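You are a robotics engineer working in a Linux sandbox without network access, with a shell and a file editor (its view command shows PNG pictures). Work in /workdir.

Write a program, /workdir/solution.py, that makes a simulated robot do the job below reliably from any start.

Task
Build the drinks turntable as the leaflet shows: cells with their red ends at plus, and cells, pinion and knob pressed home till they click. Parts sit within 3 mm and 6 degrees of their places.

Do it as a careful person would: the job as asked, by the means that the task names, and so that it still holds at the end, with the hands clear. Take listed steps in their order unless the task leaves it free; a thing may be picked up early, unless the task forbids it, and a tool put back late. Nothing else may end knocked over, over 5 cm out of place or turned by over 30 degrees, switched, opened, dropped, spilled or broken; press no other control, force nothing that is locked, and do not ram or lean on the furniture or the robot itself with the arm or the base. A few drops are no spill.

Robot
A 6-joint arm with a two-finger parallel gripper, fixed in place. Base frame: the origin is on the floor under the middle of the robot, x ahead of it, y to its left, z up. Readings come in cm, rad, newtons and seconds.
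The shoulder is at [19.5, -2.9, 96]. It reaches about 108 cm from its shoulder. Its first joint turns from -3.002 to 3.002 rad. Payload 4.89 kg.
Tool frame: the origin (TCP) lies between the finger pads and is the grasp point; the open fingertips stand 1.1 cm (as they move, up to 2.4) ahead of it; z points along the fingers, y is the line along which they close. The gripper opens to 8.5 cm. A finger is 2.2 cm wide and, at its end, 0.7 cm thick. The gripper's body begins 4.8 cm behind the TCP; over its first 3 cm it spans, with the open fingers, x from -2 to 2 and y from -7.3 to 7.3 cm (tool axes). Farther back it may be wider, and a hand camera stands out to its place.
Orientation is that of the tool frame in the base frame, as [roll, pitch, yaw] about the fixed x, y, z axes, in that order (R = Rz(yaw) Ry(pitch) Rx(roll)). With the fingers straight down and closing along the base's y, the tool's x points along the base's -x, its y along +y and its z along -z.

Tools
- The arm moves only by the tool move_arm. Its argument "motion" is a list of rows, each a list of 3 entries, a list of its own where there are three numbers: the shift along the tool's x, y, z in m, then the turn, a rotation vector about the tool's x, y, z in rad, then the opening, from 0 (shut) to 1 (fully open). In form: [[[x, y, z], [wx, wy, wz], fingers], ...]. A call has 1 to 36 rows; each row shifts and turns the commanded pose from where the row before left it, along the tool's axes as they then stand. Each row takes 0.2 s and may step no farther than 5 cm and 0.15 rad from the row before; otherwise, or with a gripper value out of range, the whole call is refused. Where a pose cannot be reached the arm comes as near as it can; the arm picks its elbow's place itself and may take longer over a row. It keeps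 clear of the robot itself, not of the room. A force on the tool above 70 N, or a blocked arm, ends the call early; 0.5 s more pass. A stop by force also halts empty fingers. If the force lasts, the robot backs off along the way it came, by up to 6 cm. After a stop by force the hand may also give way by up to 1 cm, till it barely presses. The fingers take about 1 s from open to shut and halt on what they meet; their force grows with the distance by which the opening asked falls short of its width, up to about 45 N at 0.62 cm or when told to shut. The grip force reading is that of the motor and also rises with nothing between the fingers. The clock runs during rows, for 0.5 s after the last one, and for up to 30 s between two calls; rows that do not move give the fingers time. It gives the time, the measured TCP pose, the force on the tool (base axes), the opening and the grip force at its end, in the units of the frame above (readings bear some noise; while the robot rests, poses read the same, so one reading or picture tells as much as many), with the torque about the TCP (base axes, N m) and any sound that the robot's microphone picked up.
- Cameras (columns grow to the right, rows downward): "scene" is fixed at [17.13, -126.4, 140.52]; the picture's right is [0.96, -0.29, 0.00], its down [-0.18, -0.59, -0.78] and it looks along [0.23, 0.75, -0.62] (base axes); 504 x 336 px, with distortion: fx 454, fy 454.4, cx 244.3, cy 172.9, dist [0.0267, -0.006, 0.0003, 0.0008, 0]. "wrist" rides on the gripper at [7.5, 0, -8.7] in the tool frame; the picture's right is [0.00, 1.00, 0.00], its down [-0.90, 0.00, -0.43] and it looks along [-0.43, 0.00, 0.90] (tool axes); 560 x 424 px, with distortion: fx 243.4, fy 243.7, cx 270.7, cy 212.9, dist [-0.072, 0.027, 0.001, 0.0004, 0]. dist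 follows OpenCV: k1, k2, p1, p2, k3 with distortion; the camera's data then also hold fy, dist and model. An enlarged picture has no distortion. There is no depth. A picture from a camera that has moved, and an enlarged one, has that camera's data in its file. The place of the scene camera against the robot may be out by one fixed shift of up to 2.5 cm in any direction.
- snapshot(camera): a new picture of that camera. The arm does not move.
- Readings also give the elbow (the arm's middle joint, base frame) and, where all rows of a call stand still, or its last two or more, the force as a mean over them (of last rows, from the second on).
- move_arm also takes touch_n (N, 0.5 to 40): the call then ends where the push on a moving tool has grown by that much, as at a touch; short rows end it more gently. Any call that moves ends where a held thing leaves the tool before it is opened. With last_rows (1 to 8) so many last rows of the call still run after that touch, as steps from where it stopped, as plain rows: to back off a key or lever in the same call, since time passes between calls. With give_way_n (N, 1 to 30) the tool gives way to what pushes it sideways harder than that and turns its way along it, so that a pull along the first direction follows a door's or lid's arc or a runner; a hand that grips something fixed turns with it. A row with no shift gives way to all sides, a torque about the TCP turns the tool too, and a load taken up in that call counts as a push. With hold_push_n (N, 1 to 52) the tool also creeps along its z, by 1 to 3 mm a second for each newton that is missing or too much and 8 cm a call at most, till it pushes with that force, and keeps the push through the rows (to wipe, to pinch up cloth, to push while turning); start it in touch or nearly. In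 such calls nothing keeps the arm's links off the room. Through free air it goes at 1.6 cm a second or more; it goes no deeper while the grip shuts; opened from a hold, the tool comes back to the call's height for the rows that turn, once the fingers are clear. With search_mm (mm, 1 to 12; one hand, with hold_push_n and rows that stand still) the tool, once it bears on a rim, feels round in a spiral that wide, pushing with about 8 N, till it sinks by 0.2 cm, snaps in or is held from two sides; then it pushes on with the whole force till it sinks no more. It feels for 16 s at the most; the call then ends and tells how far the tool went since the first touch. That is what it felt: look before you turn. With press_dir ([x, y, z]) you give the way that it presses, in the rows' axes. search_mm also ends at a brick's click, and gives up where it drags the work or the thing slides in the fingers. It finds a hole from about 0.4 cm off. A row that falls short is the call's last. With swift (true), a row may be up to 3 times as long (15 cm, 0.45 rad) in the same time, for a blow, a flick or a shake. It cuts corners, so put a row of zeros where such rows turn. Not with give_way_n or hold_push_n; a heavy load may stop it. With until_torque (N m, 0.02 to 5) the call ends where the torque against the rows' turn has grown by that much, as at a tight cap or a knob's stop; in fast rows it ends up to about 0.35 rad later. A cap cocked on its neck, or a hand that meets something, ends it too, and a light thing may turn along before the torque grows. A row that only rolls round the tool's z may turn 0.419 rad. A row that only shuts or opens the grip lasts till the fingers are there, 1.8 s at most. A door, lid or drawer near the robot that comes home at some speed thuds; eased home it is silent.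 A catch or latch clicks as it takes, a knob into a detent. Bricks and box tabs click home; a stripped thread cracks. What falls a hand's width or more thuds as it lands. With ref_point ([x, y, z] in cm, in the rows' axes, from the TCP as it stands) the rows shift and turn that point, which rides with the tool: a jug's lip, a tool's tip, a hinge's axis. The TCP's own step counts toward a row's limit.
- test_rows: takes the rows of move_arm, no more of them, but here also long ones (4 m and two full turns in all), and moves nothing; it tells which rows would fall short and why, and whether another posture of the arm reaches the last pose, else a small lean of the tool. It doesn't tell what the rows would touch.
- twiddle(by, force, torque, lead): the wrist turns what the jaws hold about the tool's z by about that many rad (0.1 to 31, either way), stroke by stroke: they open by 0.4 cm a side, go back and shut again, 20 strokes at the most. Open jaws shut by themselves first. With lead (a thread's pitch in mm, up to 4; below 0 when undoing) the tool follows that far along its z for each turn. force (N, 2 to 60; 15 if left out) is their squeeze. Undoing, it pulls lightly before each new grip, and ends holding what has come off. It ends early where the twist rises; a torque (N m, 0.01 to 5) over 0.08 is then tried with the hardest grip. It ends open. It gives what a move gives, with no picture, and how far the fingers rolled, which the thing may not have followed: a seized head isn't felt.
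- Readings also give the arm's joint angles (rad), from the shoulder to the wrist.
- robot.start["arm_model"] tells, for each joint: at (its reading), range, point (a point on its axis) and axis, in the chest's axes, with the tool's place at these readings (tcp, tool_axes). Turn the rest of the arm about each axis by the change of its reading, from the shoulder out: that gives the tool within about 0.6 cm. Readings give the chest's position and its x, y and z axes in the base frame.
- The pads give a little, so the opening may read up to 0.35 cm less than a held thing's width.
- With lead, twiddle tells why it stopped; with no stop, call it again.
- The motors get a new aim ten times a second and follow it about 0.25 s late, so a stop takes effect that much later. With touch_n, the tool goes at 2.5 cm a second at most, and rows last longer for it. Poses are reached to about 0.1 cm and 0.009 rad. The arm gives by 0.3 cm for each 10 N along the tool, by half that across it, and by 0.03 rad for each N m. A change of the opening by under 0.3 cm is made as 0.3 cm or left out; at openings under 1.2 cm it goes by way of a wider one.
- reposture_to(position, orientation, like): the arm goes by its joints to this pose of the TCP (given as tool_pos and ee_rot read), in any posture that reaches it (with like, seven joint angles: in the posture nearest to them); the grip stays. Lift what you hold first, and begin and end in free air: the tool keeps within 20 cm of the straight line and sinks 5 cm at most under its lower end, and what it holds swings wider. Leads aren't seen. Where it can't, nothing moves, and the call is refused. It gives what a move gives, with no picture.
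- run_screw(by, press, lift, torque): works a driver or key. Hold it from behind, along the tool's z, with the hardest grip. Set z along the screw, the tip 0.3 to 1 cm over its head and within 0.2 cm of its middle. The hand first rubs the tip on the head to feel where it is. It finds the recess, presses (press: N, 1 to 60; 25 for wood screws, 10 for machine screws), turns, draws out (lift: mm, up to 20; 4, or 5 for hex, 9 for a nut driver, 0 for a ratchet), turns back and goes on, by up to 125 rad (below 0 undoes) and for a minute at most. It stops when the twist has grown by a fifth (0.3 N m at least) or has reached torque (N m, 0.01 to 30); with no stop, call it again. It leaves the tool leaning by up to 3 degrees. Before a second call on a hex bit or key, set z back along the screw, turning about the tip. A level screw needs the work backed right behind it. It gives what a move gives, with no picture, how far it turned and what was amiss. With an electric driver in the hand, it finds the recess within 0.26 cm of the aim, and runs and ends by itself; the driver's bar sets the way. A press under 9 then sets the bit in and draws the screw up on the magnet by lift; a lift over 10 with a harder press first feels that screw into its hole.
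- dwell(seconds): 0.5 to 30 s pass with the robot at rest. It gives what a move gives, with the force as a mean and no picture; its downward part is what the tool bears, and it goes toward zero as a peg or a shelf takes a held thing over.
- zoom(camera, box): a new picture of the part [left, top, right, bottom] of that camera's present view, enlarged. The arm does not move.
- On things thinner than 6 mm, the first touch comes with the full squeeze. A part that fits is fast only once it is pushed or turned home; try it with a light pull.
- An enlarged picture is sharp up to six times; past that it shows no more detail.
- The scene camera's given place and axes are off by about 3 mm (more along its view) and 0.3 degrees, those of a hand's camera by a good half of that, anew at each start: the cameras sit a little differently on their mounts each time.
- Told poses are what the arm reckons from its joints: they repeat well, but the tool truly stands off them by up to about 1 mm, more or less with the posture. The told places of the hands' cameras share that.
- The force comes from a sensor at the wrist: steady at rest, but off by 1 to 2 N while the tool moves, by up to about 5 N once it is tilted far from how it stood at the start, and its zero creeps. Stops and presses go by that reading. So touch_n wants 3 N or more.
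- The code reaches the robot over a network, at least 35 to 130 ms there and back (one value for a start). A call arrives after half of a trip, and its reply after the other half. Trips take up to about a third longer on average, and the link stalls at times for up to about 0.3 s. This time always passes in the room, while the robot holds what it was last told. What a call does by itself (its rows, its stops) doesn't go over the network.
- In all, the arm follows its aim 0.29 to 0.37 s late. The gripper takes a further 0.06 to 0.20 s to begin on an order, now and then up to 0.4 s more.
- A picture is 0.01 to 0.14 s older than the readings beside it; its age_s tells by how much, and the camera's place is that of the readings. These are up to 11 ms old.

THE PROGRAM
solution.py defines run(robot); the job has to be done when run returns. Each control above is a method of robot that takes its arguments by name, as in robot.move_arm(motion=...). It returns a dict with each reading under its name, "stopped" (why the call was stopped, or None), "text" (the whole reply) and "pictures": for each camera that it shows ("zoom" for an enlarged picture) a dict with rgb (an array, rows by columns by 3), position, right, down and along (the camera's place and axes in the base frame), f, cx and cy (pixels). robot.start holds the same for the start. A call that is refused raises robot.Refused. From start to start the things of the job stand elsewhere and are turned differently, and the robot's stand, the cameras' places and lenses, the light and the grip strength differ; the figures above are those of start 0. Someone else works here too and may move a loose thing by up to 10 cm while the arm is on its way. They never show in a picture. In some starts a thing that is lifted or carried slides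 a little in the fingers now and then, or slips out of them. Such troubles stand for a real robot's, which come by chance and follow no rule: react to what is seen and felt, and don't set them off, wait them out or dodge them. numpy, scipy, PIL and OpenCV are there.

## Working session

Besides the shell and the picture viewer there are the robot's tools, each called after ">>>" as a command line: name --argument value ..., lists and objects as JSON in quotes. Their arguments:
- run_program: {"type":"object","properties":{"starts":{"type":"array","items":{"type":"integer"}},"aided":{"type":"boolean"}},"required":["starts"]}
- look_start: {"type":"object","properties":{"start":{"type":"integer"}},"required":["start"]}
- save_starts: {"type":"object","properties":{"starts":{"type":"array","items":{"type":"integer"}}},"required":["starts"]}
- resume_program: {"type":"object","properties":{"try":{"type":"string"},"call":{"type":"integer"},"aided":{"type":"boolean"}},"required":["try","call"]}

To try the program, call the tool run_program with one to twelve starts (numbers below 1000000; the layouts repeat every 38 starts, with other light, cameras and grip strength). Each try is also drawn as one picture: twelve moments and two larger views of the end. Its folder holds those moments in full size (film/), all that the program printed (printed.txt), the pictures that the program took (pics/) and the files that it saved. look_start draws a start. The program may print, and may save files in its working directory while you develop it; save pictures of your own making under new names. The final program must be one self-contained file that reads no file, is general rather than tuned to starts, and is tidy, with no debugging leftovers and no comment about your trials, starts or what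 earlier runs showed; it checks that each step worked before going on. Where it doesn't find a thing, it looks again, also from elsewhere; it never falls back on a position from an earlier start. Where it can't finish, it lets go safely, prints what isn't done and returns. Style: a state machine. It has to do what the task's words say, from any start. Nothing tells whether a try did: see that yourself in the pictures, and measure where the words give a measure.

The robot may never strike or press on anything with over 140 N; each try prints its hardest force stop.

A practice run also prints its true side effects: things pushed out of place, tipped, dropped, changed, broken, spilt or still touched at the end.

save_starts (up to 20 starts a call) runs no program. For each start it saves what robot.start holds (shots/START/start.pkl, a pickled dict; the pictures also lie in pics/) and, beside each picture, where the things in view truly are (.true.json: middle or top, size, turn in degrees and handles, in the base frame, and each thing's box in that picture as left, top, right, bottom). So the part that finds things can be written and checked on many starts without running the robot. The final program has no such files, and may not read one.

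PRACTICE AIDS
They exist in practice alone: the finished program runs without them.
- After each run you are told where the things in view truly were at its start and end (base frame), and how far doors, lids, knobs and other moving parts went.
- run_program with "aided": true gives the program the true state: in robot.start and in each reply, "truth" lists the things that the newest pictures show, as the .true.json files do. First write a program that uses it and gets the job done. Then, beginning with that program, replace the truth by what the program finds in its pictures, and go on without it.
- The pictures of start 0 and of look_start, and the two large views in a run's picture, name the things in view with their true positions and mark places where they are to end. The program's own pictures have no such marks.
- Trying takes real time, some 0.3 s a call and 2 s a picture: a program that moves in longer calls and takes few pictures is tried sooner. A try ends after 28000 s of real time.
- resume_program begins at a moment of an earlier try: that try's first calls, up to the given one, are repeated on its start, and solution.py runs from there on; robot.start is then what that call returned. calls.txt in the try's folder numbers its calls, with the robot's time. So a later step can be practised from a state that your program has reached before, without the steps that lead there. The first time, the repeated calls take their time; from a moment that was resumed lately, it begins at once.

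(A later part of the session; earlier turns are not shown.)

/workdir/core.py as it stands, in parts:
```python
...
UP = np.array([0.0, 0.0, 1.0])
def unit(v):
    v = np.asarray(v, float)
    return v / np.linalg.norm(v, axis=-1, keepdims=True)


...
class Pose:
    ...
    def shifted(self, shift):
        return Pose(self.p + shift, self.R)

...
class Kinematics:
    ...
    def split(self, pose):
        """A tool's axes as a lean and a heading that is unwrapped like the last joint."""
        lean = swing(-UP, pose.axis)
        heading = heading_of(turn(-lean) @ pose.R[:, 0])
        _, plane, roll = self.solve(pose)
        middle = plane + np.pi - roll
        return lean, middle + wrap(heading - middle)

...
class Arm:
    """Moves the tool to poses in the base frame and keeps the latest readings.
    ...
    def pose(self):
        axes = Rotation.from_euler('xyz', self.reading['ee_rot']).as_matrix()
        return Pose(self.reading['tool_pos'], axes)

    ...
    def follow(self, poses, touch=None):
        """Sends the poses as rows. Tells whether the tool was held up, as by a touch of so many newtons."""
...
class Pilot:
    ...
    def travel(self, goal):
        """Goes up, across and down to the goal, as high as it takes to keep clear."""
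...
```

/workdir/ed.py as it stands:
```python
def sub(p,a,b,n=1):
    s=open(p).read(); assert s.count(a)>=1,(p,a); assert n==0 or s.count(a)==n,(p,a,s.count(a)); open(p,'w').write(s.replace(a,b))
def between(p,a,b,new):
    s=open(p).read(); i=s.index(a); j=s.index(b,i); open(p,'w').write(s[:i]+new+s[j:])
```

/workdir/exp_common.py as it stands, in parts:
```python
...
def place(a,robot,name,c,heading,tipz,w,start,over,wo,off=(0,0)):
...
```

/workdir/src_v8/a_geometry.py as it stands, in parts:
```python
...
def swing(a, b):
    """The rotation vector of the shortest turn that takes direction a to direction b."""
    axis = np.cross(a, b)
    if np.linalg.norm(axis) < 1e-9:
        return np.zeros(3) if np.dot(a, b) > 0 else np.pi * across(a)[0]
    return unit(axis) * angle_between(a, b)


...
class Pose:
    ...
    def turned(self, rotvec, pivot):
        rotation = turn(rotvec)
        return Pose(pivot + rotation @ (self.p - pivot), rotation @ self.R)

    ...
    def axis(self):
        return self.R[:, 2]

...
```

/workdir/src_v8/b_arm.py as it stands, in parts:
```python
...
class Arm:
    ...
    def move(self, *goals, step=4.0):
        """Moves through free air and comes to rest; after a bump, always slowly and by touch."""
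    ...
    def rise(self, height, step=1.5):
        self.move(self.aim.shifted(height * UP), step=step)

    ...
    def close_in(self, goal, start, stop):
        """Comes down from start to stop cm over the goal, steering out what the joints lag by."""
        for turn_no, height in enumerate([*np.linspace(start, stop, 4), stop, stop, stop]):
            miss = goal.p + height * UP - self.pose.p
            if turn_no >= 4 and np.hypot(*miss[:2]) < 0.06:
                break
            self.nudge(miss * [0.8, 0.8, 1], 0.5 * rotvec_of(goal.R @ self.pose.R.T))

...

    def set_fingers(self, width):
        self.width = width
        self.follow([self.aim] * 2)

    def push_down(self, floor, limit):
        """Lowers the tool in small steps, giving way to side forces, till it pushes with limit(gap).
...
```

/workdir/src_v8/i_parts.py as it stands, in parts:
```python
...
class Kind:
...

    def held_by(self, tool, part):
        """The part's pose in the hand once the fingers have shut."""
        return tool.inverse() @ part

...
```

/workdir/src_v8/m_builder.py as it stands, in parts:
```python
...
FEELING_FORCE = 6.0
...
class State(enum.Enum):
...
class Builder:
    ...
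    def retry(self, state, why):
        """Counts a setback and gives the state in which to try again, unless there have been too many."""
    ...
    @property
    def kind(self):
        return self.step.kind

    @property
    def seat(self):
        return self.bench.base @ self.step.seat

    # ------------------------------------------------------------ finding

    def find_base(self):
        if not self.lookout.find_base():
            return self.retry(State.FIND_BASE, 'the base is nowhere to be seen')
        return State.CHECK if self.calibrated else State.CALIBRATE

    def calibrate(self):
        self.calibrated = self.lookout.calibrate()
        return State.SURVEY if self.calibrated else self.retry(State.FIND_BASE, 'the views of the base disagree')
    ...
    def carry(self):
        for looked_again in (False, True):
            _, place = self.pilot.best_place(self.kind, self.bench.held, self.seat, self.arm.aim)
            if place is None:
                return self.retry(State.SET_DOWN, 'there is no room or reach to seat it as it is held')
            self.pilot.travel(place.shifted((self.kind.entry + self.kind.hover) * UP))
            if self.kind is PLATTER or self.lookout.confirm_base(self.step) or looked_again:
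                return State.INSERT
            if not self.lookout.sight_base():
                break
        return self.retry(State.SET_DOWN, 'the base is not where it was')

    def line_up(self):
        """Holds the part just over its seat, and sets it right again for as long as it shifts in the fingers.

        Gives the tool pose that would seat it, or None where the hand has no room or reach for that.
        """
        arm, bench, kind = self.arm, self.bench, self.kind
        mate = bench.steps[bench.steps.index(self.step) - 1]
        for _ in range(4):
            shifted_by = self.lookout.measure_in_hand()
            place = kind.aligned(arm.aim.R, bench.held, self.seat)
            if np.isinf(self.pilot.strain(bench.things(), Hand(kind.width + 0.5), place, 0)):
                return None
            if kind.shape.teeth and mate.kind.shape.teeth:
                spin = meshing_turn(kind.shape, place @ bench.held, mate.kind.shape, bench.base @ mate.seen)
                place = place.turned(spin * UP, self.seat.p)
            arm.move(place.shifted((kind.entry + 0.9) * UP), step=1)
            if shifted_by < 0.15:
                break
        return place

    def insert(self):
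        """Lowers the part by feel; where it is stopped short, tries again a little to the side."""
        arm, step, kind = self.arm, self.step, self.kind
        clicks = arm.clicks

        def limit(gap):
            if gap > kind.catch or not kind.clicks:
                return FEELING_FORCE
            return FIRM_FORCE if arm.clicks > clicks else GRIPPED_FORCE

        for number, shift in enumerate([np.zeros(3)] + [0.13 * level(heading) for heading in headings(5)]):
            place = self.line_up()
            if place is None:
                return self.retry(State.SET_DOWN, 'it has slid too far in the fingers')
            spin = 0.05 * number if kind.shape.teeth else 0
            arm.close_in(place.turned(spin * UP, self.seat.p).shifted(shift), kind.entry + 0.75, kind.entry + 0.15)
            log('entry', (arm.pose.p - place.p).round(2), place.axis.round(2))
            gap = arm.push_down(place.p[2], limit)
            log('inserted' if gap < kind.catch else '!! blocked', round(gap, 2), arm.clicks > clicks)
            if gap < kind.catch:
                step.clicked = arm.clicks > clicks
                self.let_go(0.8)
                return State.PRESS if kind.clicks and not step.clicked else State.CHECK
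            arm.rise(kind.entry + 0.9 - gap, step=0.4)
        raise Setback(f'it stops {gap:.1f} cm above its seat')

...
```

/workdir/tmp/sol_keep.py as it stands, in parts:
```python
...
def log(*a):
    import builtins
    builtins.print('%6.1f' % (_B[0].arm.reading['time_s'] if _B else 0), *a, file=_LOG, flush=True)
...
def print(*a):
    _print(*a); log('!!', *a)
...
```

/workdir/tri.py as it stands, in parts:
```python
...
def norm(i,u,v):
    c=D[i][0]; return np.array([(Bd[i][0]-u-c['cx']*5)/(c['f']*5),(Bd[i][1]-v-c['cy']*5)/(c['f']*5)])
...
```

>>> run_program --starts '[110,118,119,120,121,122,123,124,125,126,127,128]'

```text
start 110: the program ran to its end; ended at 750 s after 554 calls; force stops 0; side effects: none; picture: runs/044_start110/film.png
truly, at the start (base frame, cm): turntable base middle [58.4, -60.3, 76.4], turned -89.0 degrees; large gear middle [35.1, -55.8, 75.2], turned 138.0 degrees; blue gear middle [36.2, -38.7, 75.0], turned 45.0 degrees; orange roller middle [46.6, -46.8, 75.5], turned -180.0 degrees; orange roller middle [52.0, -46.8, 75.5], turned 0.0 degrees; orange roller middle [57.8, -46.8, 75.5], turned -180.0 degrees; orange roller middle [63.4, -46.7, 75.5], turned -180.0 degrees; turntable platter middle [51.1, -81.3, 75.6], turned 177.0 degrees; brass pinion middle [38.1, -47.4, 75.0], turned 66.0 degrees; speed knob middle [43.0, -65.0, 75.0], turned -37.0 degrees; battery cell middle [49.5, -31.8, 74.7], turned -135.0 degrees; battery cell middle [65.2, -30.0, 74.7], turned -102.0 degrees
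truly, at the end (base frame, cm): turntable base middle [58.4, -60.3, 76.4], turned -89.0 degrees; turntable platter middle [60.9, -60.4, 79.4], turned 176.0 degrees; speed knob middle [49.0, -60.5, 77.8], turned -7.0 degrees; parts board middle [55.0, -42.8, 74.3], turned -90.0 degrees; leaflet middle [81.9, -62.5, 87.3], turned -90.0 degrees
truly, parts that move: carton inner wall turns from 90 (shut) to 0 (open) degrees: 0 at the start, 0 to 0 on the way, 0 at the end; carton wall top turns from 90 (shut) to 0 (open) degrees: 0 at the start, 0 to 0 on the way, 0 at the end; carton front wall turns from 90 (shut) to 0 (open) degrees: -0 at the start, -0 to -0 on the way, -0 at the end; carton right front ear turns from 90 (shut) to 0 (open) degrees: 0 at the start, 0 to 0 on the way, 0 at the end; carton left front ear turns from 90 (shut) to 0 (open) degrees: 0 at the start, 0 to 0 on the way, 0 at the end
cell: it no longer lies where it was seen
The turntable is built.

start 118: the program ran to its end; ended at 835 s after 578 calls; force stops 0; side effects: none; picture: runs/044_start118/film.png
truly, at the start (base frame, cm): turntable base middle [35.5, -64.6, 76.4], turned 179.0 degrees; large gear middle [61.8, -45.0, 75.2], turned 122.0 degrees; blue gear middle [33.9, -42.9, 75.0], turned -180.0 degrees; orange roller middle [49.5, -55.7, 75.5], turned 91.0 degrees; orange roller middle [49.6, -61.1, 75.5], turned -89.0 degrees; orange roller middle [49.7, -66.9, 75.5], turned 91.0 degrees; orange roller middle [49.7, -72.5, 75.5], turned 91.0 degrees; turntable platter middle [8.8, -61.3, 75.6], turned 138.0 degrees; brass pinion middle [42.4, -47.6, 75.0], turned 107.0 degrees; speed knob middle [30.7, -48.5, 75.0], turned -121.0 degrees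; battery cell middle [52.0, -51.5, 75.0], turned -106.0 degrees; battery cell middle [52.5, -80.4, 74.7], turned -90.0 degrees
truly, at the end (base frame, cm): turntable base middle [35.5, -64.6, 76.4], turned 179.0 degrees; turntable platter middle [35.6, -67.3, 79.4], turned 137.0 degrees; speed knob middle [35.7, -55.2, 77.8], turned -120.0 degrees; parts board middle [53.6, -64.0, 74.3], turned -179.0 degrees; leaflet middle [22.6, -91.0, 87.3], turned -174.0 degrees; carton inner wall middle [72.1, -56.5, 74.1], turned to 0.0 degrees (shut 90.0, open 0.0); carton wall top middle [74.3, -56.5, 74.1], turned to 0.0 degrees (shut 90.0, open 0.0)
truly, parts that move: carton inner wall turns from 90 (shut) to 0 (open) degrees: 0 at the start, 0 to 0 on the way, 0 at the end; carton right front ear turns from 90 (shut) to 0 (open) degrees: 0 at the start, 0 to 0 on the way, 0 at the end; carton wall top turns from 90 (shut) to 0 (open) degrees: 0 at the start, 0 to 0 on the way, 0 at the end; carton left front ear turns from 90 (shut) to 0 (open) degrees: 0 at the start, 0 to 0 on the way, 0 at the end; carton front wall turns from 90 (shut) to 0 (open) degrees: -0 at the start, -0 to -0 on the way, -0 at the end
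pinion: it no longer lies where it was seen
The turntable is built.

start 119: the program ran to its end; ended at 786 s after 579 calls; force stops 0; side effects: none; picture: runs/044_start119/film.png
truly, at the start (base frame, cm): turntable base middle [62.2, -41.1, 76.4], turned -92.0 degrees; large gear middle [41.7, -13.9, 75.2], turned -67.0 degrees; blue gear middle [43.0, -42.5, 75.0], turned -20.0 degrees; orange roller middle [54.9, -24.2, 75.5], turned -173.0 degrees; orange roller middle [60.3, -23.5, 75.5], turned 7.0 degrees; orange roller middle [66.0, -22.8, 75.5], turned -173.0 degrees; orange roller middle [71.5, -22.1, 75.5], turned -173.0 degrees; turntable platter middle [56.9, -66.9, 75.6], turned 160.0 degrees; brass pinion middle [39.3, -33.1, 75.0], turned -5.0 degrees; speed knob middle [42.1, -59.3, 75.0], turned 162.0 degrees; battery cell middle [43.9, -21.5, 74.7], turned 104.0 degrees; battery cell middle [62.2, -14.9, 75.2], turned -149.0 degrees
truly, at the end (base frame, cm): turntable base middle [62.2, -41.1, 76.4], turned -92.0 degrees; turntable platter middle [64.7, -41.2, 79.4], turned 160.0 degrees; speed knob middle [52.8, -40.8, 77.8], turned -138.0 degrees; parts board middle [62.6, -19.2, 74.3], turned -83.0 degrees; leaflet middle [86.7, -32.9, 87.3], turned -92.0 degrees
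truly, parts that move: carton inner wall turns from 90 (shut) to 0 (open) degrees: 0 at the start, 0 to 0 on the way, 0 at the end; carton wall top turns from 90 (shut) to 0 (open) degrees: 0 at the start, 0 to 0 on the way, 0 at the end; carton right front ear turns from 90 (shut) to 0 (open) degrees: 0 at the start, 0 to 0 on the way, 0 at the end; carton front wall turns from 90 (shut) to 0 (open) degrees: -0 at the start, -0 to -0 on the way, -0 at the end; carton left front ear turns from 90 (shut) to 0 (open) degrees: 0 at the start, 0 to 0 on the way, 0 at the end
platter: it no longer lies where it was seen
The turntable is built.

start 120: the program ran to its end; ended at 814 s after 573 calls; force stops 0; side effects: none; picture: runs/044_start120/film.png
truly, at the start (base frame, cm): turntable base middle [51.5, -73.2, 76.4], turned -90.0 degrees; large gear middle [30.3, -46.9, 75.2], turned -101.0 degrees; blue gear middle [29.1, -60.6, 75.0], turned 53.0 degrees; orange roller middle [37.6, -59.1, 75.5], turned -179.0 degrees; orange roller middle [43.1, -59.0, 75.5], turned 1.0 degrees; orange roller middle [48.8, -58.9, 75.5], turned -179.0 degrees; orange roller middle [54.4, -58.8, 75.5], turned -179.0 degrees; turntable platter middle [42.0, -94.8, 75.6], turned -169.0 degrees; brass pinion middle [36.2, -71.1, 75.0], turned 152.0 degrees; speed knob middle [35.8, -78.1, 75.0], turned -83.0 degrees; battery cell middle [33.9, -46.6, 74.7], turned 53.0 degrees; battery cell middle [59.8, -43.1, 74.7], turned 134.0 degrees; carton left side middle [31.4, -24.2, 74.1], turned to 0.0 degrees (shut 90.0, open 0.0); carton left front ear middle [31.5, -33.6, 74.1], turned to 0.0 degrees (shut 90.0, open 0.0); carton middle [41.5, -24.2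, 74.1], turned 0.0 degrees; carton front wall middle [41.5, -33.5, 74.1], turned to -0.0 degrees (shut 90.0, open 0.0)
truly, at the end (base frame, cm): turntable base middle [51.5, -73.2, 76.4], turned -90.0 degrees; turntable platter middle [54.2, -73.1, 79.4], turned -179.0 degrees; speed knob middle [42.1, -73.2, 77.8], turned -23.0 degrees; parts board middle [45.8, -55.0, 74.3], turned -89.0 degrees; leaflet middle [77.4, -70.2, 87.3], turned -89.0 degrees
truly, parts that move: carton left side turns from 90 (shut) to 0 (open) degrees: 0 at the start, 0 to 0 on the way, 0 at the end; carton left front ear turns from 90 (shut) to 0 (open) degrees: 0 at the start, 0 to 0 on the way, 0 at the end; carton front wall turns from 90 (shut) to 0 (open) degrees: -0 at the start, -0 to -0 on the way, -0 at the end; carton inner wall turns from 90 (shut) to 0 (open) degrees: 0 at the start, 0 to 0 on the way, 0 at the end; carton wall top turns from 90 (shut) to 0 (open) degrees: 0 at the start, 0 to 0 on the way, 0 at the end; carton right front ear turns from 90 (shut) to 0 (open) degrees: 0 at the start, 0 to 0 on the way, 0 at the end; carton right side turns from 90 (shut) to 0 (open) degrees: 0 at the start, 0 to 0 on the way, 0 at the end
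cell: it has to be laid down anew
The turntable is built.

start 121: the program ran to its end; ended at 724 s after 552 calls; force stops 0; side effects: none; picture: runs/044_start121/film.png
truly, at the start (base frame, cm): turntable base middle [50.4, -71.8, 76.4], turned -96.0 degrees; large gear middle [30.0, -57.0, 75.2], turned 8.0 degrees; blue gear middle [32.9, -67.4, 75.0], turned -127.0 degrees; orange roller middle [42.2, -54.0, 75.5], turned -180.0 degrees; orange roller middle [47.6, -54.0, 75.5], turned 0.0 degrees; orange roller middle [53.4, -54.0, 75.5], turned -180.0 degrees; orange roller middle [59.0, -54.0, 75.5], turned -180.0 degrees; turntable platter middle [42.4, -94.6, 75.6], turned -179.0 degrees; brass pinion middle [35.5, -59.1, 75.0], turned -180.0 degrees; speed knob middle [29.1, -77.3, 75.0], turned -71.0 degrees; battery cell middle [50.9, -41.1, 74.7], turned -13.0 degrees; battery cell middle [59.4, -44.0, 75.2], turned 151.0 degrees; parts board middle [50.5, -50.0, 74.3], turned -90.0 degrees; carton right front ear middle [51.5, -28.6, 74.1], turned to 0.0 degrees (shut 90.0, open 0.0); carton inner wall middle [41.5, -32.9, 74.1], turned to 0.0 degrees (shut 90.0, open 0.0); carton wall top middle [41.5, -30.7, 74.1], turned to 0.0 degrees (shut 90.0, open 0.0)
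truly, at the end (base frame, cm): turntable base middle [50.4, -71.8, 76.4], turned -96.0 degrees; turntable platter middle [52.8, -72.0, 79.4], turned 170.0 degrees; speed knob middle [41.0, -70.9, 77.8], turned -13.0 degrees; leaflet middle [74.8, -79.7, 87.3], turned -89.0 degrees; parts board middle [50.6, -50.0, 74.3], turned -90.0 degrees
truly, parts that move: carton right front ear turns from 90 (shut) to 0 (open) degrees: 0 at the start, 0 to 0 on the way, 0 at the end; carton inner wall turns from 90 (shut) to 0 (open) degrees: 0 at the start, 0 to 0 on the way, 0 at the end; carton wall top turns from 90 (shut) to 0 (open) degrees: 0 at the start, 0 to 0 on the way, 0 at the end; carton front wall turns from 90 (shut) to 0 (open) degrees: -0 at the start, -0 to -0 on the way, -0 at the end; carton left front ear turns from 90 (shut) to 0 (open) degrees: 0 at the start, 0 to 0 on the way, 0 at the end
large gear: it has slipped out of the fingers
platter: it has slipped out of the fingers
The turntable is built.

start 122: the program ran to its end; ended at 783 s after 567 calls; force stops 0; side effects: none; picture: runs/044_start122/film.png
truly, at the start (base frame, cm): turntable base middle [56.1, -61.6, 76.4], turned -85.0 degrees; large gear middle [32.0, -33.7, 75.2], turned 129.0 degrees; blue gear middle [38.1, -52.4, 75.0], turned 101.0 degrees; orange roller middle [48.7, -44.7, 75.5], turned -175.0 degrees; orange roller middle [54.1, -44.3, 75.5], turned 5.0 degrees; orange roller middle [59.9, -43.8, 75.5], turned -175.0 degrees; orange roller middle [65.5, -43.4, 75.5], turned -175.0 degrees; turntable platter middle [45.4, -85.5, 75.6], turned 121.0 degrees; brass pinion middle [41.6, -46.4, 75.0], turned -41.0 degrees; speed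 knob middle [38.5, -57.6, 75.0], turned 104.0 degrees; battery cell middle [56.6, -39.4, 75.2], turned 12.0 degrees; battery cell middle [58.4, -25.7, 74.7], turned 5.0 degrees; carton inner wall middle [46.5, -22.9, 74.1], turned to 0.0 degrees (shut 90.0, open 0.0); carton wall top middle [46.5, -20.7, 74.1], turned to 0.0 degrees (shut 90.0, open 0.0); carton front wall middle [46.5, -18.5, 74.1], turned to -0.0 degrees (shut 90.0, open 0.0); parts board middle [56.7, -40.1, 74.3], turned -85.0 degrees
truly, at the end (base frame, cm): turntable base middle [56.1, -61.6, 76.4], turned -85.0 degrees; turntable platter middle [58.7, -61.4, 79.4], turned 119.0 degrees; speed knob middle [46.8, -62.4, 77.8], turned 149.0 degrees; parts board middle [56.7, -40.1, 74.3], turned -85.0 degrees; leaflet middle [82.0, -54.7, 87.3], turned -86.0 degrees
truly, parts that move: carton inner wall turns from 90 (shut) to 0 (open) degrees: 0 at the start, 0 to 0 on the way, 0 at the end; carton wall top turns from 90 (shut) to 0 (open) degrees: 0 at the start, 0 to 0 on the way, 0 at the end; carton front wall turns from 90 (shut) to 0 (open) degrees: -0 at the start, -0 to -0 on the way, -0 at the end; carton right front ear turns from 90 (shut) to 0 (open) degrees: 0 at the start, 0 to 0 on the way, 0 at the end; carton right side turns from 90 (shut) to 0 (open) degrees: 0 at the start, 0 to 0 on the way, 0 at the end; carton left front ear turns from 90 (shut) to 0 (open) degrees: 0 at the start, 0 to 0 on the way, 0 at the end
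cell: it no longer lies where it was seen
The turntable is built.

start 123: the program ran to its end; ended at 779 s after 549 calls; force stops 0; side effects: none; picture: runs/044_start123/film.png
truly, at the start (base frame, cm): turntable base middle [79.9, -1.3, 76.4], turned -145.0 degrees; large gear middle [58.5, -7.7, 75.2], turned 60.0 degrees; blue gear middle [47.8, 6.8, 75.0], turned -72.0 degrees; orange roller middle [60.9, 5.8, 75.5], turned -135.0 degrees; orange roller middle [64.8, 9.6, 75.5], turned 45.0 degrees; orange roller middle [68.9, 13.7, 75.5], turned -135.0 degrees; orange roller middle [72.8, 17.7, 75.5], turned -135.0 degrees; turntable platter middle [95.9, -23.4, 75.6], turned -42.0 degrees; brass pinion middle [63.7, -5.0, 75.0], turned -64.0 degrees; speed knob middle [66.0, -17.3, 75.0], turned -60.0 degrees; battery cell middle [54.8, 18.9, 74.7], turned -67.0 degrees; battery cell middle [62.5, 21.5, 75.2], turned -102.0 degrees; carton right side middle [42.9, 37.1, 74.1], turned to 0.0 degrees (shut 90.0, open 0.0); yellow tin middle [50.2, 41.0, 75.3], turned -45.0 degrees; carton right front ear middle [49.6, 30.4, 74.1], turned to 0.0 degrees (shut 90.0, open 0.0); carton middle [35.8, 29.9, 74.1], turned 45.0 degrees
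truly, at the end (base frame, cm): turntable base middle [79.9, -1.2, 76.4], turned -145.0 degrees; turntable platter middle [81.5, -3.3, 79.4], turned -55.0 degrees; speed knob middle [74.5, 6.4, 77.8], turned -75.0 degrees; leaflet middle [99.4, 18.2, 87.3], turned -41.0 degrees; parts board middle [63.9, 14.4, 74.3], turned -45.0 degrees; carton inner wall middle [45.6, 20.2, 74.1], turned to 0.0 degrees (shut 90.0, open 0.0)
truly, parts that move: carton right side turns from 90 (shut) to 0 (open) degrees: 0 at the start, 0 to 0 on the way, 0 at the end; carton right front ear turns from 90 (shut) to 0 (open) degrees: 0 at the start, 0 to 0 on the way, 0 at the end; carton inner wall turns from 90 (shut) to 0 (open) degrees: 0 at the start, 0 to 0 on the way, 0 at the end; carton wall top turns from 90 (shut) to 0 (open) degrees: 0 at the start, 0 to 0 on the way, 0 at the end; carton front wall turns from 90 (shut) to 0 (open) degrees: -0 at the start, -0 to -0 on the way, -0 at the end; carton left front ear turns from 90 (shut) to 0 (open) degrees: 0 at the start, 0 to 0 on the way, 0 at the end
The turntable is built.

start 124: the program ran to its end; ended at 834 s after 608 calls; force stops 0; side effects: none; picture: runs/044_start124/film.png
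truly, at the start (base frame, cm): turntable base middle [52.6, -58.2, 76.4], turned -84.0 degrees; large gear middle [35.3, -65.6, 75.2], turned 2.0 degrees; blue gear middle [27.5, -63.9, 75.0], turned -60.0 degrees; orange roller middle [42.2, -44.0, 75.5], turned 180.0 degrees; orange roller middle [47.6, -44.0, 75.5], turned 0.0 degrees; orange roller middle [53.4, -44.0, 75.5], turned 180.0 degrees; orange roller middle [59.0, -44.0, 75.5], turned 180.0 degrees; turntable platter middle [47.6, -82.2, 75.6], turned -179.0 degrees; brass pinion middle [31.7, -43.7, 75.0], turned 47.0 degrees; speed knob middle [32.0, -73.8, 75.0], turned -50.0 degrees; battery cell middle [39.2, -29.1, 74.7], turned -127.0 degrees; battery cell middle [54.0, -35.4, 75.2], turned 76.0 degrees; parts board middle [50.5, -40.0, 74.3], turned -90.0 degrees; carton left front ear middle [31.5, -18.6, 74.1], turned to 0.0 degrees (shut 90.0, open 0.0); carton inner wall middle [41.5, -22.9, 74.1], turned to 0.0 degrees (shut 90.0, open 0.0)
truly, at the end (base frame, cm): turntable base middle [52.6, -58.2, 76.4], turned -84.0 degrees; turntable platter middle [55.3, -58.0, 79.4], turned -152.0 degrees; speed knob middle [43.2, -59.2, 77.8], turned -4.0 degrees; parts board middle [50.7, -40.0, 74.3], turned -90.0 degrees; leaflet middle [77.4, -56.8, 87.3], turned -90.0 degrees
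truly, parts that move: carton left front ear turns from 90 (shut) to 0 (open) degrees: 0 at the start, 0 to 0 on the way, 0 at the end; carton inner wall turns from 90 (shut) to 0 (open) degrees: 0 at the start, 0 to 0 on the way, 0 at the end; carton wall top turns from 90 (shut) to 0 (open) degrees: 0 at the start, 0 to 0 on the way, 0 at the end; carton right front ear turns from 90 (shut) to 0 (open) degrees: 0 at the start, 0 to 0 on the way, 0 at the end; carton front wall turns from 90 (shut) to 0 (open) degrees: -0 at the start, -0 to -0 on the way, -0 at the end
platter: it no longer lies where it was seen
The turntable is built.

start 125: the program ran to its end; ended at 797 s after 559 calls; force stops 0; side effects: none; picture: runs/044_start125/film.png
truly, at the start (base frame, cm): turntable base middle [49.0, -59.7, 76.4], turned -87.0 degrees; large gear middle [34.2, -45.7, 75.2], turned 16.0 degrees; blue gear middle [40.7, -44.8, 75.0], turned 101.0 degrees; orange roller middle [47.2, -44.0, 75.5], turned 180.0 degrees; orange roller middle [52.6, -44.0, 75.5], turned 0.0 degrees; orange roller middle [58.4, -44.0, 75.5], turned 180.0 degrees; orange roller middle [64.0, -44.0, 75.5], turned 180.0 degrees; turntable platter middle [57.1, -85.6, 75.6], turned -149.0 degrees; brass pinion middle [33.9, -64.0, 75.0], turned -36.0 degrees; speed knob middle [40.9, -77.4, 75.0], turned -89.0 degrees; battery cell middle [36.1, -36.7, 74.7], turned -8.0 degrees; battery cell middle [52.0, -29.6, 74.7], turned -96.0 degrees; carton left front ear middle [36.5, -18.6, 74.1], turned to 0.0 degrees (shut 90.0, open 0.0); carton inner wall middle [46.5, -22.9, 74.1], turned to 0.0 degrees (shut 90.0, open 0.0); carton wall top middle [46.5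, -20.7, 74.1], turned to 0.0 degrees (shut 90.0, open 0.0); parts board middle [55.5, -40.0, 74.3], turned -90.0 degrees
truly, at the end (base frame, cm): turntable base middle [49.0, -59.7, 76.4], turned -87.0 degrees; turntable platter middle [51.7, -59.6, 79.4], turned -124.0 degrees; speed knob middle [39.6, -60.1, 77.8], turned -44.0 degrees; parts board middle [55.6, -40.0, 74.3], turned -90.0 degrees; leaflet middle [81.8, -62.4, 87.3], turned -90.0 degrees
truly, parts that move: carton left front ear turns from 90 (shut) to 0 (open) degrees: 0 at the start, 0 to 0 on the way, 0 at the end; carton inner wall turns from 90 (shut) to 0 (open) degrees: 0 at the start, 0 to 0 on the way, 0 at the end; carton wall top turns from 90 (shut) to 0 (open) degrees: 0 at the start, 0 to 0 on the way, 0 at the end; carton front wall turns from 90 (shut) to 0 (open) degrees: -0 at the start, -0 to -0 on the way, -0 at the end; carton right front ear turns from 90 (shut) to 0 (open) degrees: 0 at the start, 0 to 0 on the way, 0 at the end
The turntable is built.

start 126: the program ran to its end; ended at 816 s after 589 calls; force stops 0; side effects: none; picture: runs/044_start126/film.png
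truly, at the start (base frame, cm): turntable base middle [70.9, 14.4, 76.4], turned 133.0 degrees; large gear middle [39.5, 18.7, 75.2], turned -33.0 degrees; blue gear middle [49.1, 13.0, 75.0], turned 106.0 degrees; orange roller middle [56.8, 20.1, 75.5], turned -128.0 degrees; orange roller middle [60.2, 24.4, 75.5], turned 52.0 degrees; orange roller middle [63.7, 28.9, 75.5], turned -128.0 degrees; orange roller middle [67.1, 33.4, 75.5], turned -128.0 degrees; turntable platter middle [90.3, -2.4, 75.6], turned -102.0 degrees; brass pinion middle [66.8, -2.7, 75.0], turned -3.0 degrees; speed knob middle [73.3, -10.8, 75.0], turned 10.0 degrees; battery cell middle [51.9, 28.4, 75.4], turned -65.0 degrees; battery cell middle [59.5, 39.0, 75.2], turned -126.0 degrees
truly, at the end (base frame, cm): turntable base middle [70.9, 14.4, 76.4], turned 133.0 degrees; turntable platter middle [69.0, 12.7, 79.4], turned -103.0 degrees; speed knob middle [77.8, 20.8, 77.8], turned 172.0 degrees; leaflet middle [94.5, 28.1, 87.3], turned -44.0 degrees; parts board middle [58.8, 29.2, 74.3], turned -38.0 degrees
truly, parts that move: carton inner wall turns from 90 (shut) to 0 (open) degrees: 0 at the start, 0 to 0 on the way, 0 at the end; carton wall top turns from 90 (shut) to 0 (open) degrees: 0 at the start, 0 to 0 on the way, 0 at the end; carton left front ear turns from 90 (shut) to 0 (open) degrees: 0 at the start, 0 to 0 on the way, 0 at the end; carton front wall turns from 90 (shut) to 0 (open) degrees: -0 at the start, -0 to -0 on the way, -0 at the end; carton right front ear turns from 90 (shut) to 0 (open) degrees: 0 at the start, 0 to 0 on the way, 0 at the end
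knob: it has slipped out of the fingers
knob: it has to be laid down anew
The turntable is built.

start 127: the program ran to its end; ended at 742 s after 570 calls; force stops 0; side effects: none; picture: runs/044_start127/film.png
truly, at the start (base frame, cm): turntable base middle [48.9, -54.5, 76.4], turned -90.0 degrees; large gear middle [30.4, -35.4, 75.2], turned -26.0 degrees; blue gear middle [32.6, -58.0, 75.0], turned -163.0 degrees; orange roller middle [42.2, -39.0, 75.5], turned -180.0 degrees; orange roller middle [47.6, -39.0, 75.5], turned 0.0 degrees; orange roller middle [53.4, -39.0, 75.5], turned -180.0 degrees; orange roller middle [59.0, -39.0, 75.5], turned -180.0 degrees; turntable platter middle [53.6, -81.2, 75.6], turned -16.0 degrees; brass pinion middle [29.9, -45.6, 75.0], turned 87.0 degrees; speed knob middle [38.6, -68.4, 75.0], turned 18.0 degrees; battery cell middle [43.0, -43.4, 74.7], turned 2.0 degrees; battery cell middle [51.3, -25.7, 74.7], turned 46.0 degrees; carton inner wall middle [41.5, -17.9, 74.1], turned to 0.0 degrees (shut 90.0, open 0.0); carton wall top middle [41.5, -15.7, 74.1], turned to 0.0 degrees (shut 90.0, open 0.0); carton right front ear middle [51.5, -13.6, 74.1], turned to 0.0 degrees (shut 90.0, open 0.0); carton front wall middle [41.5, -13.5, 74.1], turned to -0.0 degrees (shut 90.0, open 0.0)
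truly, at the end (base frame, cm): turntable base middle [48.9, -54.5, 76.4], turned -90.0 degrees; turntable platter middle [51.6, -54.5, 79.4], turned -15.0 degrees; speed knob middle [39.5, -54.5, 77.8], turned 79.0 degrees; parts board middle [50.5, -35.0, 74.3], turned -90.0 degrees; leaflet middle [76.6, -65.7, 87.3], turned -90.0 degrees
truly, parts that move: carton inner wall turns from 90 (shut) to 0 (open) degrees: 0 at the start, 0 to 0 on the way, 0 at the end; carton wall top turns from 90 (shut) to 0 (open) degrees: 0 at the start, 0 to 0 on the way, 0 at the end; carton right front ear turns from 90 (shut) to 0 (open) degrees: 0 at the start, 0 to 0 on the way, 0 at the end; carton front wall turns from 90 (shut) to 0 (open) degrees: -0 at the start, -0 to -0 on the way, -0 at the end; carton left front ear turns from 90 (shut) to 0 (open) degrees: 0 at the start, 0 to 0 on the way, 0 at the end
large gear: it no longer lies where it was seen
The turntable is built.

start 128: the program ran to its end; ended at 739 s after 550 calls; force stops 0; side effects: none; picture: runs/044_start128/film.png
truly, at the start (base frame, cm): turntable base middle [50.3, -61.8, 76.4], turned -100.0 degrees; large gear middle [35.4, -39.7, 75.2], turned 108.0 degrees; blue gear middle [34.2, -64.2, 75.0], turned -178.0 degrees; orange roller middle [44.3, -44.4, 75.5], turned 179.0 degrees; orange roller middle [49.7, -44.5, 75.5], turned -1.0 degrees; orange roller middle [55.5, -44.7, 75.5], turned 179.0 degrees; orange roller middle [61.1, -44.8, 75.5], turned 179.0 degrees; turntable platter middle [39.4, -86.3, 75.6], turned 13.0 degrees; brass pinion middle [33.9, -49.2, 75.0], turned -13.0 degrees; speed knob middle [29.3, -70.9, 75.0], turned 34.0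 degrees; battery cell middle [50.9, -40.0, 75.2], turned -11.0 degrees; battery cell middle [68.0, -33.2, 74.7], turned 13.0 degrees
truly, at the end (base frame, cm): turntable base middle [50.3, -61.8, 76.4], turned -100.0 degrees; turntable platter middle [53.0, -62.3, 79.4], turned 12.0 degrees; speed knob middle [41.1, -60.2, 77.8], turned 93.0 degrees; parts board middle [52.8, -40.6, 74.3], turned -91.0 degrees; leaflet middle [76.3, -64.8, 87.3], turned -88.0 degrees
truly, parts that move: carton inner wall turns from 90 (shut) to 0 (open) degrees: 0 at the start, 0 to 0 on the way, 0 at the end; carton wall top turns from 90 (shut) to 0 (open) degrees: 0 at the start, 0 to 0 on the way, 0 at the end; carton front wall turns from 90 (shut) to 0 (open) degrees: -0 at the start, -0 to -0 on the way, -0 at the end; carton right front ear turns from 90 (shut) to 0 (open) degrees: 0 at the start, 0 to 0 on the way, 0 at the end; carton left front ear turns from 90 (shut) to 0 (open) degrees: 0 at the start, 0 to 0 on the way, 0 at the end
The turntable is built.
```

```bash
cd /workdir && rm -rf src_v8 && cp -r src src_v8 && python3 summ.py 044 12; echo; grep -h " tab \|seated platter\|seated knob" runs/044_start*/log.txt | cut -c1-100
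```

```text
== 044_start110 750.0 !! The turntable is built.
    cell 84.5 hover [ 49.52 -31.77  74.58] 0.0 [ 49.55 -31.83  74.58] [-0.708 -0.707  0.003] 0.49
    84.5 !! cell: it no longer lies where it was seen
== 044_start118 834.8 !! The turntable is built.
    90.3 !! odd cell (array([ 51.97, -51.43,  75.  ]), array([-0.27, -0.95,  0.14])) 0.93 335
    pinion 228.7 hover [ 42.44 -47.71  73.98] 0.0 [ 42.42 -47.62  73.98] [0. 0. 1.] 0.43
    228.7 !! pinion: it no longer lies where it was seen
    827.1 pressed -0.07 True
== 044_start119 786.3 !! The turntable is built.
    platter 626.4 hover [ 56.8  -66.95  74.1 ] 0.06 [ 56.86 -66.93  74.1 ] [0. 0. 1.] 0.52
    626.4 !! platter: it no longer lies where it was seen
== 044_start120 814.3 !! The turntable is built.
    cell 113.9 confirm [-0.027  0.046  0.   ] 0.72 58
    cell 152.0 grasp inf None
    171.7 !! cell: it has to be laid down anew
    178.0 set down (array([ 32.1, -64.8,  76.9]), array([-0.15, -0.26, -0.96]))
    233.0 cell hand d=[-0.26  0.    0.47] ax=[-0.989  0.008 -0.145] sup=0.65
    236.4 cell hand d=[ 0.31  0.05 -0.57] ax=[-0.999  0.008  0.048] sup=0.67
    239.9 cell hand d=[-0.    0.    0.28] ax=[-0.98   0.008  0.197] sup=0.62
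    243.2 cell hand d=[-0.   -0.   -0.27] ax=[-0.999  0.008  0.048] sup=0.68
    roller 450.2 grasp 2.69 (array([ 37.6, -59.2,  77.5]), array([ 0.1 , -0.1 , -0.99]), 3.4000000000000004)
== 044_start121 723.7 !! The turntable is built.
    315.3 !! large gear: it has slipped out of the fingers
    357.7 large hand d=[-0.01  0.02  0.87] ax=[ 0.002  0.007 -1.   ] sup=0.91
    650.6 platter hand d=[0.15 1.72 3.11] ax=[-0.004 -0.398 -0.917] sup=0.82
    657.5 platter hand d=[0.01 1.58 1.53] ax=[-0.005 -0.601 -0.799] sup=0.88
    660.4 !! platter: it has slipped out of the fingers
== 044_start122 783.2 !! The turntable is built.
    cell 147.8 hover [ 58.36 -25.72  74.61] 0.01 [ 58.41 -25.73  74.61] [0.996 0.091 0.006] 0.52
    147.8 !! cell: it no longer lies where it was seen
    673.6 platter hand d=[-0.21 -0.57  1.36] ax=[ 0.009  0.185 -0.983] sup=0.84
    679.6 platter hand d=[-0.02 -0.25  0.47] ax=[ 0.01   0.238 -0.971] sup=0.82
    682.0 platter hand d=[ 0.   -0.07  0.12] ax=[ 0.012  0.253 -0.967] sup=0.83
== 044_start123 779.4 !! The turntable is built.
    cell 103.4 confirm [-0.02   0.037  0.   ] 0.72 58
== 044_start124 833.6 !! The turntable is built.
    296.2 pressed -0.05 True
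    platter 681.1 hover [ 47.74 -81.91  74.1 ] 0.12 [ 47.62 -82.18  74.1 ] [0. 0. 1.] 0.55
    681.1 !! platter: it no longer lies where it was seen
== 044_start125 796.9 !! The turntable is built.
    287.6 pressed -0.04 True
== 044_start126 815.9 !! The turntable is built.
    696.0 !! knob: it has slipped out of the fingers
    720.9 !! odd knob (array([72.22, -3.41, 75.21]), array([-0.65,  0.76, -0.02])) 1.0 214
    knob 720.9 grasp inf None
    741.1 !! knob: it has to be laid down anew
    747.2 set down (array([90.4, -4. , 76.4]), array([ 0.  ,  0.87, -0.5 ]))
== 044_start127 741.9 !! The turntable is built.
    large 309.5 hover [ 30.42 -35.43  74.02] 0.0 [ 30.42 -35.43  74.02] [0. 0. 1.] 0.34
    309.5 !! large gear: it no longer lies where it was seen
== 044_start128 738.8 !! The turntable is built.
    334.8 large hand d=[0.   0.04 0.8 ] ax=[ 0.    -0.001 -1.   ] sup=0.86

 692.6 tab 0.7 [0.01 0.09 0.  ] 0.0
 695.3 seated platter [ 0.16 -0.11  0.98] miss 0.18 tilt 0.4 0.94 432
 746.4 tab 0.7 [-0.   -0.03  0.  ] 0.0
 748.2 seated knob [ -0.02 -12.05   0.06] miss 0.09 tilt 0.8 0.99 111
 751.3 tab 0.82 [ 0.08 -0.01  0.  ] 0.0
 753.9 seated platter [-0.13  0.02  1.01] miss 0.11 tilt 0.6 0.99 430
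 830.9 tab 0.82 [ 0.03 -0.01  0.  ] 0.0
 833.0 seated knob [ -0.03 -11.99  -0.16] miss 0.16 tilt 1.1 0.94 111
 717.9 tab 0.68 [ 0.01 -0.03  0.  ] -0.001
 720.4 seated platter [ 0.02 -0.08  1.  ] miss 0.08 tilt 0.5 0.92 428
 782.7 tab 0.68 [-0.04 -0.06  0.  ] -0.0
 784.6 seated knob [-1.000e-02 -1.207e+01  2.000e-02] miss 0.08 tilt 0.4 1.0 111
 750.3 tab 0.74 [ 0.05 -0.03  0.  ] -0.001
 752.9 seated platter [-0.08  0.06  0.99] miss 0.11 tilt 0.3 0.94 422
 810.6 tab 0.68 [-0.01  0.1   0.  ] -0.0
 812.5 seated knob [ -0.03 -12.03   0.  ] miss 0.05 tilt 0.3 1.0 111
 669.1 tab 0.68 [ 0.05 -0.09  0.  ] -0.0
 671.6 seated platter [-0.   -0.12  1.01] miss 0.12 tilt 0.1 0.89 419
 720.3 tab 0.68 [-0.02  0.08  0.  ] -0.001
 722.1 seated knob [-3.000e-02 -1.203e+01 -1.000e-02] miss 0.05 tilt 0.3 1.0 111
 711.5 tab 0.74 [0.04 0.05 0.  ] -0.001
 714.3 seated platter [ 0.02 -0.09  1.04] miss 0.09 tilt 0.6 0.96 429
 779.5 tab 0.68 [-0.03 -0.03  0.  ] 0.001
 781.4 seated knob [ -0.03 -12.04   0.06] miss 0.08 tilt 0.6 0.99 111
 708.1 tab 0.68 [0.03 0.01 0.  ] 0.001
 710.7 seated platter [-0.11  0.    1.06] miss 0.12 tilt 0.4 0.96 432
 775.5 tab 0.68 [-0.    0.08  0.  ] 0.001
 777.5 seated knob [ -0.06 -12.09  -0.13] miss 0.16 tilt 0.8 0.93 111
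 771.4 tab 0.68 [ 0.06 -0.02  0.  ] -0.001
 774.1 seated platter [0.06 0.11 1.05] miss 0.14 tilt 0.4 0.95 434
 829.8 tab 0.68 [ 0.05 -0.06  0.  ] -0.001
 831.8 seated knob [  0.02 -12.     0.03] miss 0.03 tilt 0.3 1.0 111
 723.3 tab 0.68 [0.02 0.01 0.  ] -0.001
 726.2 seated platter [0.06 0.1  1.02] miss 0.12 tilt 0.5 0.97 432
 792.8 tab 0.68 [-0.02 -0.08  0.  ] -0.001
 795.0 seated knob [  0.06 -12.08  -0.08] miss 0.12 tilt 0.2 1.0 111
 672.1 tab 0.74 [-0.07  0.05  0.  ] 0.0
 674.8 seated platter [-0.01 -0.09  0.99] miss 0.08 tilt 0.4 0.92 432
 760.3 tab 0.7 [-0.01 -0.03  0.  ] 0.001
 812.3 tab 0.68 [-0.03 -0.07  0.  ] 0.001
 814.1 seated knob [ -0.03 -11.96  -0.08] miss 0.09 tilt 0.3 1.0 111
 669.9 tab 0.72 [ 0.07 -0.07  0.  ] 0.0
 672.5 seated platter [-0.01  0.13  1.  ] miss 0.14 tilt 0.6 0.98 431
 738.4 tab 0.74 [0.06 0.05 0.  ] -0.0
 740.2 seated knob [-1.000e-02 -1.201e+01 -3.000e-02] miss 0.04 tilt 0.5 1.0 111
 681.2 tab 0.68 [ 0.02 -0.05  0.  ] 0.0
 683.7 seated platter [-0.03  0.07  1.07] miss 0.12 tilt 0.7 0.97 430
 735.1 tab 0.68 [-0.02 -0.03  0.  ] -0.0
 737.0 seated knob [  0.02 -12.03   0.07] miss 0.08 tilt 0.4 1.0 111
```

```bash
cd /workdir && python3 - <<'P'
import glob,re,numpy as np
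G={};S={}
for f in sorted(glob.glob('runs/*_start*/log.txt')):
    s=int(f.split('start')[1].split('/')[0])
    g=[float(l.split()[3]) for l in open(f) if ' grip ' in l and len(l.split())==4 and float(l.split()[2])>1.2]
    if g: G[s]=np.median(g)
print(len(G)); print(sorted((round(v,1),k) for k,v in G.items())[:16]); print(np.quantile(list(G.values()),[0,.1,.25,.5,.75,1]))
P
awk '/identify platter/{f=1} /identify knob/{f=0} f' runs/044_start121/log.txt | grep -v "seated \(cell\|pinion\|blue\|large\|roller\)" | cut -c1-170; awk '$2>640 && $2<672' runs/044_start121/calls.txt | tr '\n' '|'
```

```text
94
[(np.float64(23.9), 121), (np.float64(25.6), 107), (np.float64(26.7), 12), (np.float64(26.7), 39), (np.float64(26.7), 122), (np.float64(26.8), 43), (np.float64(27.7), 38), (np.float64(27.8), 21), (np.float64(28.7), 128), (np.float64(28.9), 110), (np.float64(29.0), 32), (np.float64(29.7), 3), (np.float64(29.8), 4), (np.float64(29.8), 67), (np.float64(30.6), 2), (np.float64(30.7), 34)]
[23.9    28.915  33.7625 37.775  41.7875 48.85  ]
 617.5 identify platter [ 42.4 -94.6  75.7] 0.65 1 [ 42.37 -94.6   74.07] 0.79 516
 617.5 state INSPECT
 621.2 marks 1.0 116 [-0.02  0.04  0.01]
 624.0 slanted [ 0.02 -0.02  0.  ] 0.98
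 624.0 state GRASP
 624.0 grasp 0.7 (array([ 40.8, -85.8,  78.5]), array([ 0.01, -0.06, -1.  ]), 1.34)
 634.1 hover [ 42.33 -94.65  74.08] 0.86 [ 42.36 -94.6   74.08] [0. 0. 1.] 0.74
 642.0 down True [-0.02 -0.06 -0.08]
 644.5 grip 0.23 18.3
 650.6 in hand [ 0.08  -7.03   7.758] [-0.004 -0.398 -0.917] was [-0.065 -8.751  4.65 ] 0.82 376
 650.6 state CARRY
 657.5 state INSERT
 657.5 in hand [ 0.089 -5.448  9.287] [-0.005 -0.601 -0.799] was [ 0.08  -7.03   7.758] 0.88 360
 660.4 !! platter: it has slipped out of the fingers
 660.4 state RECOVER
 664.5 state CHECK
 669.1 tab 0.68 [ 0.05 -0.09  0.  ] -0.0
 671.6 seated platter [-0.   -0.12  1.01] miss 0.12 tilt 0.1 0.89 419
 671.6 state FIND_PART
497 642.0 s move_arm|498 643.0 s move_arm|499 644.5 s move_arm|500 646.7 s move_arm|501 650.6 s move_arm|502 650.7 s snapshot|503 657.5 s move_arm|504 657.5 s snapshot|505 660.4 s move_arm|506 661.4 s move_arm|507 662.9 s move_arm|508 664.5 s move_arm|509 669.1 s move_arm|510 669.2 s zoom|511 671.6 s move_arm|512 671.6 s zoom|
```

```bash
cd /workdir && cat core.py > solution.py && cat >> solution.py <<'P'

def log(*a): pass
def keep(*a): pass
def run(robot):
    arm = Arm.__new__(Arm); arm.robot = robot; arm.reading = robot.start; arm.aim = arm.pose; arm.width = 0; arm.clicks = arm.bumps = 0
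    class K:
        def can_reach(self, *a): return True
    arm.kinematics = K()
    seated = arm.pose.shifted(0.17 * UP)
    y = unit(seated.R[:, 1] * [1, 1, 0])
    seated = seated.shifted(0.06 * y)
    for h in (0.3, 0.55, 0.8, 1.05, 1.3, 1.55, 1.8):
        home = seated.shifted(h * UP)
        arm.follow([home] * 4); zero = arm.force
        res = []
        for side in (1, -1):
            for d in np.arange(0.12, 1.3, 0.1):
                arm.follow([home.shifted(side * d * y)] * 2)
                f = (arm.force - zero) @ y
                if abs(f) > 2.5: break
            res.append('%.2f:%.1f' % ((arm.pose.p - home.p) @ y, f))
            arm.follow([home] * 3)
        print(h, round(arm.pose.p[2] - seated.p[2], 2), *res, arm.opening)
P
```

```text
(no output)
```

>>> resume_program --try "042_start52" --call 495

```text
start 52: the program ran to its end; ended at 878 s after 148 calls; force stops 0; side effects: tt platter is still touched; picture: runs/045_start52/film.png
truly, at the start (base frame, cm): turntable base middle [50.3, -61.8, 76.4], turned -100.0 degrees; large gear middle [35.4, -39.8, 75.2], turned 108.0 degrees; blue gear middle [34.2, -64.2, 75.0], turned -178.0 degrees; orange roller middle [44.3, -44.4, 75.5], turned 178.0 degrees; orange roller middle [49.7, -44.5, 75.5], turned -2.0 degrees; orange roller middle [55.5, -44.7, 75.5], turned 178.0 degrees; orange roller middle [61.1, -44.8, 75.5], turned 178.0 degrees; turntable platter middle [39.3, -86.3, 75.6], turned 12.0 degrees; brass pinion middle [33.9, -49.2, 75.0], turned -13.0 degrees; speed knob middle [29.2, -70.9, 75.0], turned 34.0 degrees; battery cell middle [50.8, -40.1, 75.2], turned -11.0 degrees; battery cell middle [67.9, -33.2, 74.7], turned 13.0 degrees
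truly, at the end (base frame, cm): turntable base middle [50.3, -61.8, 76.4], turned -100.0 degrees; turntable platter middle [52.9, -62.4, 81.2], turned 11.0 degrees; speed knob middle [29.2, -70.9, 75.0], turned 34.0 degrees; leaflet middle [76.2, -64.8, 87.3], turned -88.0 degrees; carton front wall middle [41.5, -18.5, 74.1], turned to -0.0 degrees (shut 90.0, open 0.0)
truly, parts that move: carton front wall turns from 90 (shut) to 0 (open) degrees: -0 at the start, -0 to -0 on the way, -0 at the end; carton right front ear turns from 90 (shut) to 0 (open) degrees: 0 at the start, 0 to 0 on the way, 0 at the end
0.3 0.21 0.16:-3.8 -0.13:3.0 0.32
0.55 0.5 0.28:-2.9 -0.88:3.6 0.32
0.8 0.76 0.96:-2.8 -0.85:3.6 0.32
1.05 1.02 1.01:-3.0 -0.81:2.7 0.32
1.3 1.29 1.30:-0.1 -1.15:-0.1 0.32
1.55 1.5 1.25:-0.2 -1.13:-0.3 0.32
1.8 1.8 1.26:-0.4 -1.17:0.3 0.32
```

```bash
cd /workdir && python3 - <<'P'
from ed import *
p='src/i_parts.py'
sub(p,'''    def held_by(self, tool, part):
        """The part's pose in the hand once the fingers have shut."""
''','''    def slant(self, place):
        """The turn by which the part is held out of true on its way down to its seat."""
        return np.zeros(3)

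    def held_by(self, tool, part):
        """The part's pose in the hand once the fingers have shut."""
''')
sub(p,'''    def held_by(self, tool, part):
        pads = self.pads(tool)
''','''    def slant(self, place):
        """One that sags far would slip out if held level, so it stays slanted till the rollers bear it."""
        lean = swing(place.axis, -UP)
        return np.clip(np.linalg.norm(lean) - 0.2, 0, 0.29) * unit(lean)

    def held_by(self, tool, part):
        pads = self.pads(tool)
''')
p='src/b_arm.py'
sub(p,'''    def set_fingers(self, width):''','''    def swing_down(self, spin, pivot, depth, touch):
        """Turns the tool about a pivot that sinks by depth meanwhile, or till it meets something."""
        self.follow([self.aim.turned(share * spin, pivot).shifted(-share * depth * UP)
                     for share in np.linspace(0.05, 1, 20)], touch)

    def set_fingers(self, width):''')
p='src/m_builder.py'
sub(p,'''    # ------------------------------------------------------------ finding
''','''    def over(self, place, height):
        """The tool pose from which the held part comes down by its entry and this height to its place."""
        return place.turned(self.kind.slant(place), self.seat.p).shifted((self.kind.entry + height) * UP)

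    # ------------------------------------------------------------ finding
''')
sub(p,'''self.pilot.travel(place.shifted((self.kind.entry + self.kind.hover) * UP))''','''self.pilot.travel(self.over(place, self.kind.hover))''')
sub(p,'''        """Holds the part just over its seat, and sets''','''        """Holds the part over its seat, and sets''')
sub(p,'''            arm.move(place.shifted((kind.entry + 0.9) * UP), step=1)
            if shifted_by < 0.15:
                break
        return place
''','''            if shifted_by < 0.15:
                break
            arm.move(self.over(place, kind.hover), step=1)
        return place
''')
between(p,'''                return self.retry(State.SET_DOWN, 'it has slid too far''','''            gap = arm.push_down(place.p[2], limit)''','''                return self.retry(State.CARRY, 'it has slid too far in the fingers')
            spin, slant = 0.05 * number if kind.shape.teeth else 0, kind.slant(place)
            entry = self.over(place.turned(spin * UP, self.seat.p).shifted(shift), 0)
            arm.move(entry.shifted(0.9 * UP), step=1)
            arm.close_in(entry, 0.75, 0.15)
            log('entry', (arm.pose.p - entry.p).round(2), place.axis.round(2), slant.round(2))
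            if slant.any():
                arm.swing_down(-slant, self.seat.p + kind.entry * UP, kind.entry - 0.2, FEELING_FORCE)
                log('swung', (arm.pose.p - place.p).round(2), arm.opening, arm.force)
''')
sub(p,'''arm.rise(kind.entry + 0.9 - gap, step=0.4)''','''arm.rise(kind.entry + kind.hover - gap, step=0.4)''')
P
grep -n "def unit" -A4 src/a_geometry.py; grep -n "def swing" -A8 src/a_geometry.py; grep -n "def turned" -A4 src/a_geometry.py; sh mk.sh; python3 t_lint.py | grep -v "in top"
```

```text
6:def unit(v):
7-    v = np.asarray(v, float)
8-    return v / np.linalg.norm(v, axis=-1, keepdims=True)
9-
10-
36:def swing(a, b):
37-    """The rotation vector of the shortest turn that takes direction a to direction b."""
38-    axis = np.cross(a, b)
39-    if np.linalg.norm(axis) < 1e-9:
40-        return np.zeros(3) if np.dot(a, b) > 0 else np.pi * across(a)[0]
41-    return unit(axis) * angle_between(a, b)
42-
43-
44-def across(axis):
86:    def turned(self, rotvec, pivot):
87-        rotation = turn(rotvec)
88-        return Pose(pivot + rotation @ (self.p - pivot), rotation @ self.R)
89-
90-    def towards(self, other, share):
unused globals ['run', '_time']
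trailing spaces []
```

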